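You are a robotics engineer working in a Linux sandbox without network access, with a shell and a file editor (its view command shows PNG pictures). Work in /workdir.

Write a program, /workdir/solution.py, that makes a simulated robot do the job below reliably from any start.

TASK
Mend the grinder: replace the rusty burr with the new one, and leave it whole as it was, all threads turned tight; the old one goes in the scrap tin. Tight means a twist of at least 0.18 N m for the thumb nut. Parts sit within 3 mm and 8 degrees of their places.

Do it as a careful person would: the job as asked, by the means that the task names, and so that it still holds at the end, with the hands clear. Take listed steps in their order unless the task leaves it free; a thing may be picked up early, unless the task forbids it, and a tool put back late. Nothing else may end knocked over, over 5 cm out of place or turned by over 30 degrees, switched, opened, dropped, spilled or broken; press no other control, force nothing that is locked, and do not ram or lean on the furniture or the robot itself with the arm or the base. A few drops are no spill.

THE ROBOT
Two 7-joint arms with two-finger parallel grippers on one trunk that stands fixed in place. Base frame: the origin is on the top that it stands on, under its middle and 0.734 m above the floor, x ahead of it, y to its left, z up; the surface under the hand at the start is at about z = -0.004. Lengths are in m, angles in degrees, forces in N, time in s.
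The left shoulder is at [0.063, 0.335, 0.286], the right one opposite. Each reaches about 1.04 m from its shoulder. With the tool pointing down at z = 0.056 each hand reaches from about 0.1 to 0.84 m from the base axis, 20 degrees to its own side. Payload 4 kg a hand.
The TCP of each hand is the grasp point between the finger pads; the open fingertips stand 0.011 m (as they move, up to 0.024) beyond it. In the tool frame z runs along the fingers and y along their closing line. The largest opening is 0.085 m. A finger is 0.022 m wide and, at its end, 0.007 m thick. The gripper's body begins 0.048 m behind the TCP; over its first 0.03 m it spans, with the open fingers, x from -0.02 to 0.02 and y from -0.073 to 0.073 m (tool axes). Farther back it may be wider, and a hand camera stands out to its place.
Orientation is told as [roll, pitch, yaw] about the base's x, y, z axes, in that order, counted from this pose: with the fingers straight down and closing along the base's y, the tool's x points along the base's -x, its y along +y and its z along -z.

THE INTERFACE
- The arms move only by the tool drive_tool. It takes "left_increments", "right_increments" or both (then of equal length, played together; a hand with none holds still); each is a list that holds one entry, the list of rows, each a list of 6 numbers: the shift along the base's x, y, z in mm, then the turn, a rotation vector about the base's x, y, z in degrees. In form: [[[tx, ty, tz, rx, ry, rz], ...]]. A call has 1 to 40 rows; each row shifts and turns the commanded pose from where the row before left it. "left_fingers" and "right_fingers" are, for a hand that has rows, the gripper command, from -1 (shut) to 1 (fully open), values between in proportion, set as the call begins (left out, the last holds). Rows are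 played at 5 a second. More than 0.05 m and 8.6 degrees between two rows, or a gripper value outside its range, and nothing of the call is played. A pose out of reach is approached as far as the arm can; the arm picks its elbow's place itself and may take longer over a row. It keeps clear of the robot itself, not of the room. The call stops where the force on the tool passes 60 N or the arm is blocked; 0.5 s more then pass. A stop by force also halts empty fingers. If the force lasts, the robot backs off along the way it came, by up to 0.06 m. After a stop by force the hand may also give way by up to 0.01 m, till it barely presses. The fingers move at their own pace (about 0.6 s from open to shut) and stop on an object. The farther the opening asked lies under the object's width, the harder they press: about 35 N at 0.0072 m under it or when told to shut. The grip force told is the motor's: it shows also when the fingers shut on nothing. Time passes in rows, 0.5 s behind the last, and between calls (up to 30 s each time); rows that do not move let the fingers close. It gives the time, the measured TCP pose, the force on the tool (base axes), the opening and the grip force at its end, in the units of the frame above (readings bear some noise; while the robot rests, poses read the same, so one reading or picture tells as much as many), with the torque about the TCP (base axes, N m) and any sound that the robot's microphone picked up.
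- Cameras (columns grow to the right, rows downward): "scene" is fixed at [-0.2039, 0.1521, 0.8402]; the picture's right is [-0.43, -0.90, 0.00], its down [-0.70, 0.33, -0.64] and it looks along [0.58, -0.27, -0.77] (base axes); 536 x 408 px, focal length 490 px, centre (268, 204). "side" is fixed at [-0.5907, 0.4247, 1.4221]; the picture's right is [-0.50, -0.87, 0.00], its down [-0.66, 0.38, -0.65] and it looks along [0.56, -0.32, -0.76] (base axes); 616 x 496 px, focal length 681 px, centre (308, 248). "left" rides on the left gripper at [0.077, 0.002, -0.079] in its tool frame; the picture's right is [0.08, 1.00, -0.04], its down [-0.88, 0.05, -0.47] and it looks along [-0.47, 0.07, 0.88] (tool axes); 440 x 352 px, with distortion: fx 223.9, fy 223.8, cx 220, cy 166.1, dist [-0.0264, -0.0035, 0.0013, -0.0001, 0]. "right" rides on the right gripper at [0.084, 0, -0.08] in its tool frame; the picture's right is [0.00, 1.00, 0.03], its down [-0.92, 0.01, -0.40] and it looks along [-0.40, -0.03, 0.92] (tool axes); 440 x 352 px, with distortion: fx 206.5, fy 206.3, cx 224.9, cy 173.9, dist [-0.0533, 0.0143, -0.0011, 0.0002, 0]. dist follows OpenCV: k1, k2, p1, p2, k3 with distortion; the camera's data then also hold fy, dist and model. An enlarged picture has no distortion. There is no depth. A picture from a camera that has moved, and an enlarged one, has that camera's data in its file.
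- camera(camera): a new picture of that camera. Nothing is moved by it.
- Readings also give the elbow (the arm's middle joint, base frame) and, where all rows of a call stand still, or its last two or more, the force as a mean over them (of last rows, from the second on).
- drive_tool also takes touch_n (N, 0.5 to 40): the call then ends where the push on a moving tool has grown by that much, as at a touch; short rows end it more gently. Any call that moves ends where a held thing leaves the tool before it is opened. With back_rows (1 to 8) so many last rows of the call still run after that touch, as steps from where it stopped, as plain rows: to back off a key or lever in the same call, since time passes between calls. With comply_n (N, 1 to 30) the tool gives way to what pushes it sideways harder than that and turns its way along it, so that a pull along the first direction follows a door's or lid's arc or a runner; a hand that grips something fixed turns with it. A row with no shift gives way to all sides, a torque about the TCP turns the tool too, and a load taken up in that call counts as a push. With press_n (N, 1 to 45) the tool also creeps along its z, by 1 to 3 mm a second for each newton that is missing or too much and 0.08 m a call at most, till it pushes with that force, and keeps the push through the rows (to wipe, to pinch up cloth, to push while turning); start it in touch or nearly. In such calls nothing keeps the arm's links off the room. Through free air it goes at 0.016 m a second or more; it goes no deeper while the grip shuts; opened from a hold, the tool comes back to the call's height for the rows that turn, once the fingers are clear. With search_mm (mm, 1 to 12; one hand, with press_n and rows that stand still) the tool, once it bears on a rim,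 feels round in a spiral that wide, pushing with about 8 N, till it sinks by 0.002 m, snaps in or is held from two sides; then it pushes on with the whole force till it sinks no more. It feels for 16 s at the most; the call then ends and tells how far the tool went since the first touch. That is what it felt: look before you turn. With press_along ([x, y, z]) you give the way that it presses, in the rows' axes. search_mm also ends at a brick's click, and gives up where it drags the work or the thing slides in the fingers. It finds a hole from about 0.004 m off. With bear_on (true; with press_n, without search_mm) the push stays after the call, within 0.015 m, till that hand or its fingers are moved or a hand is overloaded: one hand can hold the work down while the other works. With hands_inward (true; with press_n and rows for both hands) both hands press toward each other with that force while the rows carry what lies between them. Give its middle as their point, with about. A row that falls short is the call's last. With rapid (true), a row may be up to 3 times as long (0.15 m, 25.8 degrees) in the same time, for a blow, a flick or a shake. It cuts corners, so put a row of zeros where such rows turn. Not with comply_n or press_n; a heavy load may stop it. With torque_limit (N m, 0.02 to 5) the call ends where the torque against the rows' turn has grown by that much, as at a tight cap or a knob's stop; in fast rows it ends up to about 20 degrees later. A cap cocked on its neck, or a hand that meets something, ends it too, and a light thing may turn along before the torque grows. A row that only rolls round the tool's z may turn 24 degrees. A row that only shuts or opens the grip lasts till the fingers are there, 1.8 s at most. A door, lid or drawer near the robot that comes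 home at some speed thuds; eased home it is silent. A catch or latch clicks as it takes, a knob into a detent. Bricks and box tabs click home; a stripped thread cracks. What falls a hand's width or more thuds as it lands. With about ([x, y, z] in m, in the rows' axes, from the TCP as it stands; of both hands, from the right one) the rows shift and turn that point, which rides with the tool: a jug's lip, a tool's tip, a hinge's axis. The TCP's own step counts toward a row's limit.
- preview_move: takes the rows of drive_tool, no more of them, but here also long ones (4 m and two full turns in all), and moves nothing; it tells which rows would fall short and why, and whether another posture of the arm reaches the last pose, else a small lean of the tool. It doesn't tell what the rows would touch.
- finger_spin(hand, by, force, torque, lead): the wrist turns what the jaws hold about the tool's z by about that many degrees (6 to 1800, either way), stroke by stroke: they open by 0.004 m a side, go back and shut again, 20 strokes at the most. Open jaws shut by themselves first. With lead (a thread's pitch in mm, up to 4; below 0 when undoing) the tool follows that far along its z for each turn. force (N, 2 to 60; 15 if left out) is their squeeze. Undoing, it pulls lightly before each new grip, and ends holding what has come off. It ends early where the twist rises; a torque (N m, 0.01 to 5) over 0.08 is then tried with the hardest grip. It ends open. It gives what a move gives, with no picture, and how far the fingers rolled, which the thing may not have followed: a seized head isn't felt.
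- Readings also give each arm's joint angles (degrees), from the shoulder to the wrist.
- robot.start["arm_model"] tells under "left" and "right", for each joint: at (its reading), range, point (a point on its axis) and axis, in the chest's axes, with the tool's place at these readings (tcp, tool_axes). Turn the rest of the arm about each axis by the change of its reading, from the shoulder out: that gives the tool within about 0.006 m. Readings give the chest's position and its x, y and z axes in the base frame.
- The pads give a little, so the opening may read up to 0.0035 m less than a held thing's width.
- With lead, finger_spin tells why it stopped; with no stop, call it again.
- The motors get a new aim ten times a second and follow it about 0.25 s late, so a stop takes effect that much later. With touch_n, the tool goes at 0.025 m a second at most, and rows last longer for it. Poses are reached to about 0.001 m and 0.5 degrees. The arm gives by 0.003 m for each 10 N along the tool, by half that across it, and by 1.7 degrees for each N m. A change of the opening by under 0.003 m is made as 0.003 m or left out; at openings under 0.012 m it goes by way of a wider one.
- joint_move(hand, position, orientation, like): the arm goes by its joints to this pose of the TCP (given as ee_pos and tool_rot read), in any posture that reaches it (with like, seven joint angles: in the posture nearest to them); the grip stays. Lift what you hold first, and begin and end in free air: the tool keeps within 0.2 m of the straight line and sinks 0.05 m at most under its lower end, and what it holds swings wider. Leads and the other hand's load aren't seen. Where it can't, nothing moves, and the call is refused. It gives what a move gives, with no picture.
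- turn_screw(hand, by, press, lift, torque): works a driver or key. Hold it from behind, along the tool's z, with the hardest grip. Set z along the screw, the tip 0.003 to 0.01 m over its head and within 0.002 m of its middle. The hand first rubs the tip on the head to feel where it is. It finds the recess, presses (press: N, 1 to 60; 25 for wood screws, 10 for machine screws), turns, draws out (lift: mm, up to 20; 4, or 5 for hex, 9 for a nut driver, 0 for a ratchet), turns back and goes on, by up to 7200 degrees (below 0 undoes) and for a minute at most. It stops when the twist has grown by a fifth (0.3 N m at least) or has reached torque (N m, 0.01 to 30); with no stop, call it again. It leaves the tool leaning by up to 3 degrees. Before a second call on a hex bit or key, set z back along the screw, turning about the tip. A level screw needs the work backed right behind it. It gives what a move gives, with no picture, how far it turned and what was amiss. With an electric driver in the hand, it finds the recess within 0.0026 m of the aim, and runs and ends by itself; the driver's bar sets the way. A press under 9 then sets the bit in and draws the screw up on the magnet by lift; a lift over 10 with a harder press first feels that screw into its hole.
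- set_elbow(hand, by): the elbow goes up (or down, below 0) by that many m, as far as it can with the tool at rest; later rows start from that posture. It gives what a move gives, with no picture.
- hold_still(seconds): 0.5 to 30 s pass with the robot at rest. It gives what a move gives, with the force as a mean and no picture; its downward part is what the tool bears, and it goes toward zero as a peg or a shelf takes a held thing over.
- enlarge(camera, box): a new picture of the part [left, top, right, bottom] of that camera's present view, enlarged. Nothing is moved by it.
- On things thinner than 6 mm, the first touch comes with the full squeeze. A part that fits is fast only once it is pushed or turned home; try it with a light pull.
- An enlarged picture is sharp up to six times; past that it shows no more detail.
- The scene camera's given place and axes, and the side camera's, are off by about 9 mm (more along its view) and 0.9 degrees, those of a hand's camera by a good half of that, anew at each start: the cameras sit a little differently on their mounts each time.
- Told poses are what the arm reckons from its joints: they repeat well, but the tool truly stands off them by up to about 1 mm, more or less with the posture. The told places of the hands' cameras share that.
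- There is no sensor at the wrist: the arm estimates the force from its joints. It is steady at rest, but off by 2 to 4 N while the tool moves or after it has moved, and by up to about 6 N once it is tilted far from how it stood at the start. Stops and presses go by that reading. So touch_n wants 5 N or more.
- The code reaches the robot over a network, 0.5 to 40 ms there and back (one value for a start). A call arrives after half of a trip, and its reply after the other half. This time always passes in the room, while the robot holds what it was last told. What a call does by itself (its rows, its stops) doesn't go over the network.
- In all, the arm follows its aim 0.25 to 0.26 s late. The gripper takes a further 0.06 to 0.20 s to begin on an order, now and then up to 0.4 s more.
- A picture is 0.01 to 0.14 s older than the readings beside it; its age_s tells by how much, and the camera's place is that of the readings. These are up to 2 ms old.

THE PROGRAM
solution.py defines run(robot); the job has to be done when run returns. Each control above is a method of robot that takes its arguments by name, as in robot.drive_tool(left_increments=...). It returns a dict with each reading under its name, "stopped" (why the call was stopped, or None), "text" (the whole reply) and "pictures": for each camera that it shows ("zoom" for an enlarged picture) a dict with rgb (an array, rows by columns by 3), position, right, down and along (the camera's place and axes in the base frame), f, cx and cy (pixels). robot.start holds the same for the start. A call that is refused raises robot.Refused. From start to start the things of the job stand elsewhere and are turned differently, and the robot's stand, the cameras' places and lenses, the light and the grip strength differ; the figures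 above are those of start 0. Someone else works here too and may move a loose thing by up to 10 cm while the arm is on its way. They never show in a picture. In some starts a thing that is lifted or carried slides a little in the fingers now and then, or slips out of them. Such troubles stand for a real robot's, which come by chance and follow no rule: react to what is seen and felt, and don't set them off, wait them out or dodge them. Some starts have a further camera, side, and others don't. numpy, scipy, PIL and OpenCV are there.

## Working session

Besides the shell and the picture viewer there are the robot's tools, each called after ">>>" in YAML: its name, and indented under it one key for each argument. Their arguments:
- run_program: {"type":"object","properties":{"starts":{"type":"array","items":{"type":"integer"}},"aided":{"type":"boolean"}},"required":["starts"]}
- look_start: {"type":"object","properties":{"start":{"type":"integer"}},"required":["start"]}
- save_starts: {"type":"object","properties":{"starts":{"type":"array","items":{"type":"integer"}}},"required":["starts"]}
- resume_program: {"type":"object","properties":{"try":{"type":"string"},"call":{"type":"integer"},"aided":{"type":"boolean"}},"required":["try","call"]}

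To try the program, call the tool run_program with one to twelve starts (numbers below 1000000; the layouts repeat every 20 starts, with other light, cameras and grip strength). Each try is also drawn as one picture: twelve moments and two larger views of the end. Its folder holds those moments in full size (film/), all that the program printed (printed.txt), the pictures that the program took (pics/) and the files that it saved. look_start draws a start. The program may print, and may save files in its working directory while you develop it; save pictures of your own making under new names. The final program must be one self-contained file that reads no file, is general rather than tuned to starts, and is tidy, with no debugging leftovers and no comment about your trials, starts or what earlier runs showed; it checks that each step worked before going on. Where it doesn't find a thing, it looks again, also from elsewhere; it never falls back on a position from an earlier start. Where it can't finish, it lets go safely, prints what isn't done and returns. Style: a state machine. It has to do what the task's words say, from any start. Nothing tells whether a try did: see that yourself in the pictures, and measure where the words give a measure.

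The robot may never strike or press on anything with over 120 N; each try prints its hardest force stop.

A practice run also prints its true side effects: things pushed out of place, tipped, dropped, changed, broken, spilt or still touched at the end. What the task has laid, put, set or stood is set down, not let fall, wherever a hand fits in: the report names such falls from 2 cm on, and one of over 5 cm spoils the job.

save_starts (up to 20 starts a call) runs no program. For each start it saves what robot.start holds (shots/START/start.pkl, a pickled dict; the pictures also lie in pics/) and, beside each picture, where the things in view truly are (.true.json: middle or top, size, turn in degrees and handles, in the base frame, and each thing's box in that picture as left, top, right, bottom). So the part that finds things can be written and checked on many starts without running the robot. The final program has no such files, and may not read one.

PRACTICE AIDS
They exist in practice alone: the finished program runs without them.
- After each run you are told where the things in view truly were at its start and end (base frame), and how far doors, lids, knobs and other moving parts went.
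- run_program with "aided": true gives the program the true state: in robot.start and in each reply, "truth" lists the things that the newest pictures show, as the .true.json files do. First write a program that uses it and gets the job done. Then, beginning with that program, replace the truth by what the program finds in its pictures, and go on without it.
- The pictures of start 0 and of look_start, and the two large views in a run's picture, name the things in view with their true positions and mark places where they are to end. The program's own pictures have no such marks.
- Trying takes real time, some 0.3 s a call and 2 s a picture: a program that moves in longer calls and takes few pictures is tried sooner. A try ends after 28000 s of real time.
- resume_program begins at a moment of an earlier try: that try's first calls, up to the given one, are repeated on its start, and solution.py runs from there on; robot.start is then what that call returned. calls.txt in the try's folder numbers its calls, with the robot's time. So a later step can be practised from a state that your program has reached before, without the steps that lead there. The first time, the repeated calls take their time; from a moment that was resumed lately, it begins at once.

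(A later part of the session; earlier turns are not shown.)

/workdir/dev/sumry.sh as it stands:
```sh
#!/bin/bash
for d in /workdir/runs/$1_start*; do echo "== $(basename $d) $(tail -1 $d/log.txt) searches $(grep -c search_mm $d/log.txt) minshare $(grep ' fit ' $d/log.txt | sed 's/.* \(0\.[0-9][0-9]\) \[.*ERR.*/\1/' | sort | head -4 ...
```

>>> run_program:
  starts: [0,1,2,3,4,5,6,7]
  aided: true

```text
start 0: the program ran to its end; ended at 715 s after 385 calls; force stops 0; side effects: none; picture: runs/021_start0/film.png
truly, at the start (base frame, m): grinder base middle [0.201, -0.014, 0.088], turned -57.0 degrees; burr middle [0.248, 0.098, 0.015], turned -84.0 degrees; brass hopper middle [0.201, -0.014, 0.118], turned -57.0 degrees; grinder crank middle [0.223, -0.048, 0.173], turned -57.0 degrees; thumb nut middle [0.201, -0.014, 0.178], turned -57.0 degrees; rusty burr middle [0.201, -0.014, 0.098], turned -57.0 degrees; scrap top [0.273, -0.336, 0.0], turned -83.0 degrees; grinder leaflet middle [0.467, -0.178, 0.129], turned -80.0 degrees; scrap tin middle [0.273, -0.336, 0.008], turned -83.0 degrees
truly, at the end (base frame, m): grinder base middle [0.202, -0.014, 0.088], turned -57.0 degrees; burr middle [0.202, -0.014, 0.098], turned 75.0 degrees; brass hopper middle [0.201, -0.014, 0.118], turned -58.0 degrees; grinder crank middle [0.282, 0.174, 0.008], turned -95.0 degrees; thumb nut middle [0.122, 0.147, 0.005], turned 4.0 degrees; rusty burr middle [0.275, -0.327, 0.019], turned -27.0 degrees; scrap top [0.273, -0.336, 0.0], turned -83.0 degrees; grinder leaflet middle [0.467, -0.178, 0.129], turned -80.0 degrees
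Not done: crank to the grinder, thumb nut to the grinder

start 1: the program ran to its end; ended at 715 s after 346 calls; force stops 0; side effects: none; picture: runs/021_start1/film.png
truly, at the start (base frame, m): grinder base middle [0.246, 0.026, 0.095], turned -131.0 degrees; burr middle [0.238, 0.226, 0.018], turned -54.0 degrees; brass hopper middle [0.246, 0.026, 0.127], turned -131.0 degrees; grinder crank middle [0.218, -0.006, 0.182], turned -131.0 degrees; thumb nut middle [0.246, 0.026, 0.191], turned -58.0 degrees; rusty burr middle [0.246, 0.026, 0.106], turned -131.0 degrees; scrap top [0.25, -0.194, 0.002], turned -60.0 degrees; grinder leaflet middle [0.52, 0.006, 0.131], turned -91.0 degrees; scrap tin middle [0.25, -0.194, 0.011], turned -60.0 degrees
truly, at the end (base frame, m): grinder base middle [0.246, 0.026, 0.095], turned -131.0 degrees; burr middle [0.246, 0.026, 0.106], turned 64.0 degrees; brass hopper middle [0.246, 0.026, 0.127], turned -132.0 degrees; grinder crank middle [0.217, -0.004, 0.184], turned -134.0 degrees; thumb nut middle [0.246, 0.026, 0.19], turned 55.0 degrees; rusty burr middle [0.253, -0.191, 0.022], turned -147.0 degrees; scrap top [0.25, -0.194, 0.002], turned -60.0 degrees
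The grinder is mended.

start 2: the program ran to its end; ended at 760 s after 392 calls; force stops 0; side effects: none; picture: runs/021_start2/film.png
truly, at the start (base frame, m): grinder base middle [0.469, 0.017, 0.089], turned 111.0 degrees; burr middle [0.431, -0.191, 0.011], turned 81.0 degrees; brass hopper middle [0.469, 0.017, 0.12], turned 111.0 degrees; grinder crank middle [0.454, 0.056, 0.176], turned 111.0 degrees; thumb nut middle [0.469, 0.017, 0.185], turned -153.0 degrees; rusty burr middle [0.469, 0.017, 0.099], turned 111.0 degrees; scrap top [0.407, 0.19, -0.004], turned 79.0 degrees; grinder leaflet middle [0.207, -0.016, 0.124], turned 100.0 degrees
truly, at the end (base frame, m): grinder base middle [0.469, 0.016, 0.089], turned 111.0 degrees; burr middle [0.469, 0.016, 0.099], turned 89.0 degrees; brass hopper middle [0.469, 0.016, 0.12], turned 111.0 degrees; grinder crank middle [0.456, 0.056, 0.178], turned 109.0 degrees; thumb nut middle [0.469, 0.016, 0.183], turned -54.0 degrees; rusty burr middle [0.398, 0.198, 0.016], turned 123.0 degrees; scrap top [0.407, 0.189, -0.004], turned 79.0 degrees
The grinder is mended.

start 3: the program ran to its end; ended at 669 s after 316 calls; force stops 0; side effects: none; picture: runs/021_start3/film.png
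truly, at the start (base frame, m): grinder base middle [0.603, 0.042, 0.087], turned 94.0 degrees; burr middle [0.478, -0.188, 0.011], turned 86.0 degrees; brass hopper middle [0.603, 0.042, 0.118], turned 94.0 degrees; grinder crank middle [0.601, 0.083, 0.172], turned 93.0 degrees; thumb nut middle [0.603, 0.042, 0.18], turned 107.0 degrees; rusty burr middle [0.603, 0.042, 0.097], turned 94.0 degrees; scrap top [0.429, 0.215, -0.004], turned 86.0 degrees; scrap tin middle [0.429, 0.215, 0.005], turned 86.0 degrees; grinder leaflet middle [0.204, 0.016, 0.124], turned 89.0 degrees
truly, at the end (base frame, m): grinder base middle [0.602, 0.042, 0.087], turned 93.0 degrees; burr middle [0.602, 0.042, 0.097], turned -141.0 degrees; brass hopper middle [0.603, 0.042, 0.118], turned 93.0 degrees; grinder crank middle [0.602, 0.083, 0.174], turned 90.0 degrees; thumb nut middle [0.602, 0.042, 0.179], turned 21.0 degrees; rusty burr middle [0.423, 0.207, 0.015], turned 144.0 degrees; scrap top [0.429, 0.215, -0.004], turned 86.0 degrees
The grinder is mended.

start 4: the program ran to its end; ended at 212 s after 101 calls; force stops 0; side effects: none; picture: runs/021_start4/film.png
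truly, at the start (base frame, m): grinder base middle [0.44, -0.045, 0.081], turned 62.0 degrees; burr middle [0.438, -0.226, 0.009], turned 78.0 degrees; brass hopper middle [0.44, -0.045, 0.111], turned 62.0 degrees; grinder crank middle [0.458, -0.01, 0.165], turned 62.0 degrees; thumb nut middle [0.44, -0.045, 0.17], turned 62.0 degrees; rusty burr middle [0.44, -0.045, 0.091], turned 62.0 degrees; scrap top [0.482, 0.235, -0.006], turned 92.0 degrees; scrap tin middle [0.482, 0.235, 0.003], turned 92.0 degrees; grinder leaflet middle [0.188, 0.024, 0.123], turned 79.0 degrees
truly, at the end (base frame, m): grinder base middle [0.44, -0.045, 0.081], turned 62.0 degrees; burr middle [0.438, -0.226, 0.009], turned 78.0 degrees; brass hopper middle [0.44, -0.046, 0.111], turned 62.0 degrees; grinder crank middle [0.459, -0.01, 0.162], turned 62.0 degrees; thumb nut middle [0.311, -0.047, 0.002], turned 80.0 degrees; rusty burr middle [0.44, -0.046, 0.091], turned 62.0 degrees; scrap top [0.482, 0.235, -0.006], turned 92.0 degrees; grinder leaflet middle [0.188, 0.025, 0.123], turned 79.0 degrees; scrap tin middle [0.482, 0.235, 0.003], turned 92.0 degrees
Not done: thumb nut to the table, crank to the table, hopper to the table, rusty burr to the tin, new burr to the grinder, hopper to the grinder, crank to the grinder, thumb nut to the grinder

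start 5: the program ran to its end; ended at 1265 s after 947 calls; force stops 0; side effects: none; picture: runs/021_start5/film.png
truly, at the start (base frame, m): grinder base middle [0.055, 0.193, 0.088], turned -77.0 degrees; burr middle [0.163, 0.274, 0.013], turned -90.0 degrees; brass hopper middle [0.055, 0.193, 0.118], turned -77.0 degrees; grinder crank middle [0.064, 0.154, 0.173], turned -77.0 degrees; thumb nut middle [0.055, 0.193, 0.179], turned -77.0 degrees; rusty burr middle [0.055, 0.193, 0.097], turned -77.0 degrees; scrap top [0.147, -0.106, -0.002], turned -108.0 degrees; grinder leaflet middle [0.458, 0.008, 0.126], turned -87.0 degrees
truly, at the end (base frame, m): grinder base middle [0.055, 0.194, 0.088], turned -77.0 degrees; burr middle [0.055, 0.194, 0.097], turned -46.0 degrees; brass hopper middle [0.055, 0.194, 0.118], turned -77.0 degrees; grinder crank middle [0.064, 0.154, 0.171], turned -77.0 degrees; thumb nut middle [0.055, 0.194, 0.183], turned 119.0 degrees; rusty burr middle [0.147, -0.106, 0.017], turned -46.0 degrees; scrap top [0.147, -0.106, -0.002], turned -108.0 degrees; scrap tin middle [0.147, -0.106, 0.008], turned -108.0 degrees
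Not done: thumb nut to the grinder

start 6: the program ran to its end; ended at 548 s after 259 calls; force stops 0; side effects: none; picture: runs/021_start6/film.png
truly, at the start (base frame, m): grinder base middle [0.211, -0.025, 0.087], turned 63.0 degrees; burr middle [0.114, -0.172, 0.013], turned 104.0 degrees; brass hopper middle [0.211, -0.025, 0.118], turned 63.0 degrees; grinder crank middle [0.23, 0.011, 0.173], turned 63.0 degrees; thumb nut middle [0.211, -0.025, 0.178], turned 63.0 degrees; rusty burr middle [0.211, -0.025, 0.097], turned 63.0 degrees; scrap top [0.022, 0.195, -0.002], turned 63.0 degrees
truly, at the end (base frame, m): grinder base middle [0.212, -0.026, 0.087], turned 63.0 degrees; burr middle [0.114, -0.172, 0.013], turned 104.0 degrees; brass hopper middle [0.092, 0.114, 0.033], turned 16.0 degrees; grinder crank middle [0.186, 0.195, 0.009], turned -30.0 degrees; thumb nut middle [0.172, 0.155, 0.003], turned -45.0 degrees; rusty burr middle [0.024, 0.196, 0.017], turned 49.0 degrees; scrap top [0.022, 0.195, -0.002], turned 63.0 degrees; grinder leaflet middle [-0.199, 0.037, 0.126], turned 85.0 degrees; scrap tin middle [0.022, 0.195, 0.006], turned 63.0 degrees
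Not done: new burr to the grinder, hopper to the grinder, crank to the grinder, thumb nut to the grinder

start 7: the program ran to its end; ended at 600 s after 297 calls; force stops 0; side effects: none; picture: runs/021_start7/film.png
truly, at the start (base frame, m): grinder base middle [0.488, 0.008, 0.088], turned 118.0 degrees; burr middle [0.482, -0.125, 0.011], turned 87.0 degrees; brass hopper middle [0.488, 0.008, 0.119], turned 118.0 degrees; grinder crank middle [0.468, 0.045, 0.176], turned 118.0 degrees; thumb nut middle [0.488, 0.008, 0.182], turned 118.0 degrees; rusty burr middle [0.488, 0.008, 0.098], turned 118.0 degrees; scrap top [0.38, 0.268, -0.005], turned 89.0 degrees; grinder leaflet middle [0.196, -0.003, 0.124], turned 100.0 degrees; scrap tin middle [0.38, 0.268, 0.004], turned 89.0 degrees
truly, at the end (base frame, m): grinder base middle [0.488, 0.008, 0.088], turned 118.0 degrees; burr middle [0.487, 0.008, 0.098], turned 119.0 degrees; brass hopper middle [0.488, 0.008, 0.119], turned 117.0 degrees; grinder crank middle [0.47, 0.045, 0.176], turned 115.0 degrees; thumb nut middle [0.488, 0.008, 0.182], turned -178.0 degrees; rusty burr middle [0.371, 0.272, 0.015], turned 29.0 degrees; scrap top [0.38, 0.268, -0.005], turned 89.0 degrees
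The grinder is mended.
```

```bash
cd /workdir; dev/sumry.sh 021
```

```text
== 021_start0 385   715 END real 780 searches 1 minshare 0.21 0.23 0.23 0.23 
 77   193 TROUBLE unscrew Trouble('the hand did not follow') [('unscrew', 1126), ('roll', 730)]
169   384 TROUBLE mount Trouble('stopped in row 4 (left hand): the held thing left the tool; the commanded pose is now the measured one') [('mount', 1193), ('travel', 863
205   465 TROUBLE lift Trouble('stopped in row 5 (right hand): the held thing left the tool; the commanded pose is now the measured one') [('lift', 1146), ('rise', 719), 
237   521 HEARD ['heard: thud', 'stopped in row 14 (right hand): the held thing left the tool; the commanded pose is now the measured one']
237   521 TROUBLE mount Trouble('stopped in row 14 (right hand): the held thing left the tool; the commanded pose is now the measured one') [('mount', 1193), ('travel', 8
243   529 STATE search crank right cpu 40
== 021_start1 346   715 END real 816 searches 1 minshare 0.56 0.60 0.61 0.63 
132   309 TROUBLE approach Trouble("the left hand's camera could not be checked") [('approach', 1071)]
== 021_start2 392   760 END real 919 searches 6 minshare 0.00 0.02 0.28 0.51 
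134   297 STATE search new burr right cpu 29
213   440 TROUBLE mount Trouble('the crank does not go down the shaft') [('mount', 1213)]
269   533 TROUBLE screw_on Trouble('the thumb nut does not run down its thread') [('screw_on', 1238)]
== 021_start3 316   669 END real 810 searches 1 minshare 0.04 0.56 0.61 0.65 
143   344 STATE search new burr left cpu 28
== 021_start4 101   212 END real 246 searches 0 minshare 0.71 0.72 0.78 0.84 
 77   188 HEARD ['heard: thud', 'stopped in row 9 (right hand): the held thing left the tool; the commanded pose is now the measured one']
 77   188 TROUBLE set_down Trouble('stopped in row 9 (right hand): the held thing left the tool; the commanded pose is now the measured one') [('set_down', 1158), ('trave
 80   192 TROUBLE approach Trouble('the thumb nut is out of reach') [('approach', 1074)]
== 021_start5 947  1265 END real 1597 searches 6 minshare 0.46 0.58 0.61 0.65 
319   515 TROUBLE screw_on Trouble('the thumb nut does not run down its thread') [('screw_on', 1238)]
== 021_start6 259   548 END real 575 searches 0 minshare 0.59 0.64 0.66 0.77 
155   359 TROUBLE approach Trouble("the left hand's camera could not be checked") [('approach', 1071)]
== 021_start7 297   600 END real 743 searches 1 minshare 0.54 0.58 0.65 0.65 
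112   264 TROUBLE lift Trouble('stopped in row 9 (right hand): the held thing left the tool; the commanded pose is now the measured one') [('lift', 1144), ('rise', 719), 
```

```bash
cd /workdir; wc -l src/*.py dev/*.py; cat src/00_head.py src/10_shapes.py src/20_vision.py
```

```text
    89 src/00_head.py
    94 src/10_shapes.py
   231 src/20_vision.py
    81 src/25_find.py
   237 src/30_arm.py
    32 src/40_parts.py
   511 src/50_job.py
     6 dev/build.py
    41 dev/cal0.py
    12 dev/ed.py
    75 dev/hooks.py
  1287 dev/main.py
    36 dev/ringfit.py
    23 dev/viz.py
    48 dev/xlib.py
  2803 total
"""Mend the coffee grinder: swap its rusty burr for the new one.

A state machine (class Job) takes the thumb nut, the crank and the hopper off, lays the
rusty burr in the scrap tin, and builds the grinder up again with the new burr.  Every part
is measured in the hand camera's pictures, by fitting its edges, just before it is gripped,
while it is held, and after it is let go.  Lengths are in m and angles in degrees, unless
said otherwise; a pose is a 4 x 4 matrix.
"""
import itertools
from functools import cached_property

import cv2
import numpy as np
from scipy.optimize import least_squares
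from scipy.spatial.transform import Rotation

MM = 0.001
X, Y, Z = np.eye(3)


# ---------------------------------------------------------------- poses

def pose(at=(0, 0, 0), axes=np.eye(3)):
    result = np.eye(4)
    result[:3, :3], result[:3, 3] = axes, at
    return result


def turn(axis, angle):
    return Rotation.from_rotvec(np.asarray(axis, float) * angle, degrees=True).as_matrix()


def turn_between(a, b):
    """The rotation vector that takes pose a's axes to pose b's."""
    return Rotation.from_matrix(b[:3, :3] @ a[:3, :3].T).as_rotvec(degrees=True)


def upright(at, yaw=0.0):
    return pose(at, turn(Z, yaw))


def shifted(frame, by):
    return pose(frame[:3, 3] + by, frame[:3, :3])


def turned(frame, by, about):
    """The pose after the rotation vector by has acted about a point."""
    axes = turn(by, 1)
    return pose(about + axes @ (frame[:3, 3] - about), axes @ frame[:3, :3])


def inverse(frame):
    return pose(-frame[:3, :3].T @ frame[:3, 3], frame[:3, :3].T)


def carry(frame, points):
    return np.asarray(points) @ frame[:3, :3].T + frame[:3, 3]


def norm(vectors):
    return np.sqrt(np.einsum("...i,...i", vectors, vectors))


def unit(vectors):
    return vectors / np.maximum(norm(vectors), 1e-12)[..., None]


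def bearing(vector):
    return np.degrees(np.arctan2(vector[1], vector[0]))


def yaw_of(frame):
    return bearing(frame[:3, 0])


def tilt_of(frame):
    return np.degrees(np.arccos(np.clip(frame[2, 2], -1, 1)))


def wrap(angle, period=360.0):
    return (angle + period / 2) % period - period / 2


def grid(*axes):
    return np.stack(np.meshgrid(*axes, indexing="ij"), -1).reshape(-1, len(axes))


def span(half, step):
    return np.arange(-round(half / step), round(half / step) + 1) * step
# ---------------------------------------------------------------- shapes (given in mm)

class Lathe:
    """A solid of revolution, from its closed (radius, height) outline."""

    def __init__(self, outline, rings, sides, x=0.0):
        self.outline = np.array(outline, float) * MM
        self.rings, self.sides, self.centre = rings, sides, X * x * MM
        cells = np.round(self.outline / (0.1 * MM)).astype(np.int32) + 8
        mask = cv2.fillPoly(np.zeros(cells.max(0)[::-1] + 8, np.uint8), [cells], 1)
        mask[:, :8] = mask[:, 8:9]
        self.mask = cv2.erode(mask, np.ones((7, 7), np.uint8)) > 0

    def holds(self, points):
        points = points - self.centre
        cells = (np.stack([points[..., 2], norm(points[..., :2])], -1) / (0.1 * MM)).astype(int) + 8
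        cells = np.clip(cells, 0, np.array(self.mask.shape) - 1)
        return self.mask[cells[..., 0], cells[..., 1]]

    def distance(self, points):
        """From the cylinder round it."""
        points = points - self.centre
        (_, low), (radius, high) = self.outline.min(0), self.outline.max(0)
        return box_distance(np.stack([norm(points[..., :2]), points[..., 2]], -1), [-radius, low], [radius, high])

    def corners(self):
        return np.vstack([self.centre + np.outer(self.outline[:, 0], turn(Z, yaw)[:, 0])
                          + np.outer(self.outline[:, 1], Z) for yaw in range(0, 360, 30)])

    def edges(self, eye, step):
        for radius, height in self.outline[self.rings]:
            angle = np.linspace(0, 2 * np.pi, max(16, int(2 * np.pi * radius / step)), endpoint=False)
            out = np.c_[np.cos(angle), np.sin(angle), 0 * angle]
            yield self.centre + radius * out + height * Z, np.cross(Z, out)
        eye = eye - self.centre
        for side in self.sides:
            (r0, z0), (r1, z1) = self.outline[side:side + 2]
            cosine = (r0 + (r1 - r0) * (eye[2] - z0) / (z1 - z0)) / max(norm(eye[:2]), 1e-9)
            for sign in (-1, 1) if abs(cosine) < 0.95 else ():
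                out = turn(Z, bearing(eye) + sign * np.degrees(np.arccos(cosine)))[:, 0]
                yield line(self.centre + r0 * out + z0 * Z, self.centre + r1 * out + z1 * Z, step)


class Bar:
    """A box from corner low to corner high, leant about x and turned about z."""

    def __init__(self, low, high, yaw=0.0, lean=0.0):
        self.low, self.high, self.axes = np.array(low) * MM, np.array(high) * MM, turn(Z, yaw) @ turn(X, lean)

    def holds(self, points):
        points = points @ self.axes
        return np.all((points > self.low + 0.3 * MM) & (points < self.high - 0.3 * MM), -1)

    def distance(self, points):
        return box_distance(points @ self.axes, self.low, self.high)

    def corners(self):
        return grid(*zip(self.low, self.high)) @ self.axes.T

    def edges(self, eye, step):
        for y, z in itertools.product(*zip(self.low[1:], self.high[1:])):
            yield line(self.axes @ [self.low[0], y, z], self.axes @ [self.high[0], y, z], step)


def box_distance(points, low, high):
    beyond = np.maximum(low - points, points - high)
    return norm(np.maximum(beyond, 0)) + np.minimum(beyond.max(-1), 0)


def line(a, b, step):
    count = max(2, int(norm(b - a) / step))
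    return a + np.outer((np.arange(count) + 0.5) / count, b - a), np.tile(unit(b - a), (count, 1))


NUT = [Lathe([(3, 0), (8.6, 0), (8.6, 3), (12.5, 4.2), (12.45, 15), (11.4, 16), (5, 18.5), (0, 18.5), (0, 14), (3, 14)],
             [0, 1, 3, 4], [3])]
CRANK = [Lathe([(0, 0), (10.1, 0), (10.1, 11.5), (0, 11.5)], [1, 2], [1]),
         Lathe([(0, 3.8), (5.3, 3.8), (6.2, 9), (10.6, 13.5), (10.6, 25.5), (9.3, 28), (4.5, 31), (0, 31)],
               [3, 4], [3], x=80),
         Bar((8, -6.5, 0), (85, 6.5, 3.8))]
HOPPER = [Lathe([(21.2, 0), (24.8, 0), (24.8, 24), (43.35, 56), (40.3, 56), (21.2, 24)], [0, 1, 3, 4], [1, 2]),
          Lathe([(5.2, 42), (9.6, 42), (9.6, 80), (5.2, 80)], [2, 3], [1]),
          *(Bar((10, -2.6, 47), (34, 2.6, 51), yaw) for yaw in (90, 210, 330))]
BURR = [Lathe([(5.2, 0), (17.3, 0), (17.3, 8), (10.8, 20.3), (8.6, 21), (8.6, 37.7), (8, 38.5), (5.2, 38.5)],
              [0, 1, 2, 3, 5, 7], [2, 4])]
BASE = [Lathe([(25.5, 85), (29.7, 85), (29.7, 92.5), (25.5, 92.5)], [1, 2, 3], []),
        Lathe([(0, 85), (4.6, 85), (4.6, 165), (3, 165), (3, 177), (3, 187), (2, 188.3), (0, 188.3)], [6], [1, 4])]
CASE = [Bar((-65, -65, 0), (65, 65, 10)), Bar((-58, -58, 10), (58, 58, 85))]
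TIN = [Bar((-58, -44, 0), (58, 44, 27))]
LEAFLET = [Bar((-210, 0, 0), (210, 4, 305), lean=-29.8), Bar((-210, 0, 0), (210, 193, 4)),
           Bar((-190, 60, 0), (190, 193, 110)), Bar((-190, 110, 110), (190, 170, 200))]
STAND = [Lathe([(0, 0), (57, 0), (57, 30), (0, 30)], [], []), Bar((-100, -40, 20), (70, 40, 115)),
         Bar((-40, -65, 100), (40, 25, 900), yaw=90, lean=-14),
         *(Bar((10, y - 50, 0), (110, y + 50, 200)) for y in (-330, 330))]
# ---------------------------------------------------------------- vision

SURE = 0.5  # the share of a part's edges that shows that it is there


class Body:
    """A shape at a pose and a scale."""

    def __init__(self, shape, frame, scale=1.0):
        self.shape, self.frame, self.scale = shape, frame, scale

    def local(self, points):
        return carry(inverse(self.frame), points) / self.scale

    def holds(self, points):
        points = self.local(points)
        return np.any([solid.holds(points) for solid in self.shape], 0)

    def distance(self, points):
        points = self.local(points)
        return np.min([solid.distance(points) for solid in self.shape], 0) * self.scale

    def corners(self):
        return carry(self.frame, np.vstack([solid.corners() for solid in self.shape]) * self.scale)

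    @property
    def at(self):
        return self.frame[:3, 3]

    @property
    def middle(self):
        corners = self.corners()
        return (corners.min(0) + corners.max(0)) / 2

    @property
    def radius(self):
        return norm(self.corners() - self.middle).max()

    def moved(self, frame):
        return Body(self.shape, frame, self.scale)

    def edges(self, eye, others=(), step=1.2 * MM):
        """The points and directions of the edges that an eye sees past the other bodies."""
        found = [edge for solid in self.shape for edge in solid.edges(self.local(eye), step)]
        points = carry(self.frame, np.vstack([edge[0] for edge in found]) * self.scale)
        along = np.vstack([edge[1] for edge in found]) @ self.frame[:3, :3].T
        for body in (self, *others):
            rays = points[:, None] + unit(eye - points)[:, None] * np.geomspace(0.6 * MM, 0.1, 50)[:, None]
            seen = ~body.holds(rays).any(1)
            points, along = points[seen], along[seen]
        return points, along


class View:
    """An undistorted picture.  It shares with its camera fix, the mount's correction (a shift,
    then a turn in rad), and white, the colour cast."""

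    def __init__(self, picture, fix, white=1.0, fingers=()):
        self.rgb, self.f = picture["rgb"], picture["f"]
        self.fix, self.white, self.fingers = fix, white, list(fingers)
        self.centre = np.array([picture["cx"], picture["cy"]]) - 0.5
        self.size = np.array(self.rgb.shape[1::-1])
        self.told = pose(picture["position"], np.array([picture[k] for k in ("right", "down", "along")]).T)

    @property
    def frame(self):
        return self.told @ pose(self.fix[:3], Rotation.from_rotvec(-self.fix[3:]).as_matrix())

    @property
    def eye(self):
        return self.frame[:3, 3]

    def project(self, points):
        points = carry(inverse(self.frame), points)
        return points[..., :2] / np.maximum(points[..., 2:], 1e-3) * self.f + self.centre

    def onto(self, pixels, height):
        """Where the pixels' rays meet a level plane."""
        flat = (np.asarray(pixels, float) - self.centre) / self.f
        rays = np.concatenate([flat, np.ones_like(flat[..., :1])], -1) @ self.frame[:3, :3].T
        return self.eye + rays * (height - self.eye[2]) / np.minimum(rays[..., 2:], -1e-3)

    def shows(self, pixels, border=2):
        return np.all((pixels >= border) & (pixels < self.size - 1 - border), -1)

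    def normals(self, points, along):
        return unit(self.project(points + 1e-4 * along) - self.project(points))[:, ::-1] * [1, -1]

    def sample(self, image, points):
        """The image's values where the points are seen, and which of them are in the picture."""
        pixels = self.project(points)
        u, v = np.moveaxis(np.clip(np.round(pixels), 0, self.size - 1).astype(int), -1, 0)
        return image[v, u], self.shows(pixels)

    def covered(self, bodies):
        """The mask of the pixels that these bodies take up."""
        mask = np.zeros(self.rgb.shape[:2], np.uint8)
        for body in bodies:
            for solid in body.shape:
                corners = carry(body.frame, solid.corners() * body.scale)
                pixels = np.clip(self.project(corners), -20000, 20000).astype(np.int32)
                if np.all((corners - self.eye) @ self.frame[:3, 2] > 0.01):
                    cv2.fillConvexPoly(mask, cv2.convexHull(pixels), 1)
        return mask

    @cached_property
    def smooth(self):
        return cv2.GaussianBlur(np.sqrt((self.rgb.astype(np.float32) + 10) * 245), (0, 0), 0.9)

    @cached_property
    def slopes(self):
        dx, dy = (cv2.Sobel(self.smooth, cv2.CV_32F, *order) for order in ((1, 0), (0, 1)))
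        channel = np.hypot(dx, dy).argmax(2)[..., None]
        return [np.take_along_axis(slope, channel, 2)[..., 0] for slope in (dx, dy)]

    @cached_property
    def grain(self):
        """The slope, in grey levels a pixel, that grain and wood figure reach."""
        return max(1.2, 2.5 * np.percentile(np.hypot(*self.slopes), 35) / 8)

    @cached_property
    def edge_distance(self):
        """For each of eight directions, the pixels' distance from the nearest such edge."""
        dx, dy = self.slopes
        edge = cv2.Canny(dx.astype(np.int16), dy.astype(np.int16), 8 * self.grain, 16 * self.grain,
                         L2gradient=True) > 0
        angle = np.degrees(np.arctan2(dy, dx))
        return np.array([cv2.distanceTransform((~edge | (abs(wrap(angle - 22.5 * k, 180)) > 22)).astype(np.uint8),
                                               cv2.DIST_L2, 3) for k in range(8)])

    def match(self, body, shifts, slack, others=(), step=2.5 * MM):
        """How well the body's edges lie on the picture's, from 0 to 1, for each shift."""
        points, along = body.edges(self.eye, [*others, *self.fingers], step)
        if len(points) < 8:
            return np.zeros(len(shifts))
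        normals = self.normals(points, along)
        kind = np.round(bearing(normals.T) / 22.5).astype(int) % 8
        slack = max(1.8, slack * self.f / norm(body.frame[:3, 3] - self.eye))
        scores = []
        for some in np.array_split(shifts, len(shifts) // 4000 + 1):
            pixels = self.project(points + some[:, None])
            u, v = np.clip(np.round(pixels), 0, self.size - 1).astype(int).transpose(2, 0, 1)
            near = np.maximum(0, 1 - self.edge_distance[kind, v, u] / slack)
            scores.append((near * self.shows(pixels)).mean(1))
        return np.concatenate(scores)

    def edge_offsets(self, pixels, normals, reach):
        """The distance along each normal to the best edge, and whether there is one."""
        steps = span(reach + 1, 0.5)
        u, v = (pixels[:, None] + steps[:, None] * normals[:, None]).astype(np.float32).transpose(2, 0, 1)
        dx, dy = (cv2.remap(slope, u, v, cv2.INTER_CUBIC) / 8 for slope in self.slopes)
        across = abs(dx * normals[:, :1] + dy * normals[:, 1:])
        before, here, after = across[:, :-2], across[:, 1:-1], across[:, 2:]
        peak = (here >= before) & (here > after) & (here > self.grain) & (here > 0.8 * np.hypot(dx, dy)[:, 1:-1])
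        worth = peak * np.sqrt(here) * np.exp(-(steps[1:-1] / reach) ** 2)
        best = np.arange(len(pixels)), worth.argmax(1)
        fine = 0.25 * (after - before)[best] / np.maximum((2 * here - before - after)[best], 1e-6)
        return steps[1:-1][best[1]] + fine, peak[best] & self.shows(pixels)

    def slide(self, body, half, others=(), ways=(X, Y)):
        """Shift the body along these ways to where its edges match best; give how well they do."""
        step = max(half / 7, 0.5 * MM)
        while True:
            shifts = grid(*[span(half, step)] * len(ways)) @ np.array(ways)
            scores = self.match(body, shifts, max(1.5 * step, MM), others)
            body.frame = shifted(body.frame, shifts[scores.argmax()])
            if step < 0.7 * MM:
                return scores.max()
            half, step = 2 * step, max(step / 2.5, 0.5 * MM)

    def best_of(self, bodies, half, others=(), ways=(X, Y)):
        return max(bodies, key=lambda body: self.slide(body, half, others, ways))

    def fit(self, body, shifts, turns=(), others=()):
        """Fit the body closely to the picture's edges; give the share of its edges that are there.

        It may move along the vectors shifts and turn about the vectors turns, by about their lengths.
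        """
        freedom = np.array([[*v, 0, 0, 0] for v in shifts] + [[0, 0, 0, *np.radians(v)] for v in turns]).T
        total, share = np.zeros(freedom.shape[1]), 0.0
        blur = max(1.2, 0.35 * MM * self.f / norm(body.middle - self.eye))
        for reach in blur * np.array([4.5, 3, 3, 2, 1.6, 1.6]):
            points, along = body.edges(self.eye, [*others, *self.fingers])
            if len(points) < 12:
                return 0.0
            normals, pixels = self.normals(points, along), self.project(points)
            gaps, found = self.edge_offsets(pixels, normals, reach)
            seen, middle = carry(inverse(self.frame), points), points.mean(0)
            pull = np.c_[normals, -(normals * seen[:, :2]).sum(1) / seen[:, 2]] * self.f / seen[:, 2:]
            pull = pull @ self.frame[:3, :3].T
            rows, gaps = np.c_[pull, np.cross(points - middle, pull)][found] @ freedom, gaps[found]
            step = np.zeros_like(total)
            for _ in range(5):
                weighted = rows.T / (1 + ((gaps - rows @ step) / (0.35 * reach)) ** 2) / blur ** 2
                step = np.linalg.solve(weighted @ rows + np.eye(len(step)), weighted @ gaps - total)
            total += step
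            change = freedom @ step
            body.frame = shifted(turned(body.frame, np.degrees(change[3:]), middle), change[:3])
            share = (abs(gaps - rows @ step) < blur).sum() / max(self.shows(pixels).sum(), 0.7 * len(points))
        return share


def calibrate(views, body, point, sized):
    """Correct a hand camera's mount so that all its views agree on where the body is.

    point is the best seen point of the body, in its own frame.  With sized, the body's scale
    and height are known.  Gives the views' remaining disagreement.
    """
    fix = views[0].fix
    guess = np.r_[carry(body.frame, point * body.scale), body.scale, np.zeros(6)]
    doubt = np.r_[0.1, 0.1, (0.5 * MM, 0.001) if sized else (0.02, 0.05), [6 * MM] * 3, [0.01] * 3]

    def misses(x):
        fix[:] = x[4:]
        return np.array([carry(view.frame, sight * x[3]) - x[:3] for view, sight in sights]) / x[3]

    for half in (0.025, 0.007, 0.001):
        sights = []
        for view in views:
            seen = body.moved(body.frame)
            view.slide(seen, half, ways=(*view.frame[:3, :2].T, unit(body.middle - view.eye)))
            if view.fit(seen, np.eye(3) * 0.01, np.eye(3) * (half > 0.01)) > SURE:
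                sights.append((view, carry(inverse(view.frame) @ seen.frame, point * body.scale) / body.scale))
        if len(sights) < max(3, len(views) - 1):
            return np.inf
        best = least_squares(lambda x: np.r_[misses(x).ravel() / (0.12 * MM), (x - guess) / doubt], guess,
                             x_scale=MM, loss="soft_l1", f_scale=2).x
        worst = norm(misses(best)).max()
        body.scale = best[3]
        body.frame = shifted(body.frame, best[:3] - carry(body.frame, point * body.scale))
    return worst
```

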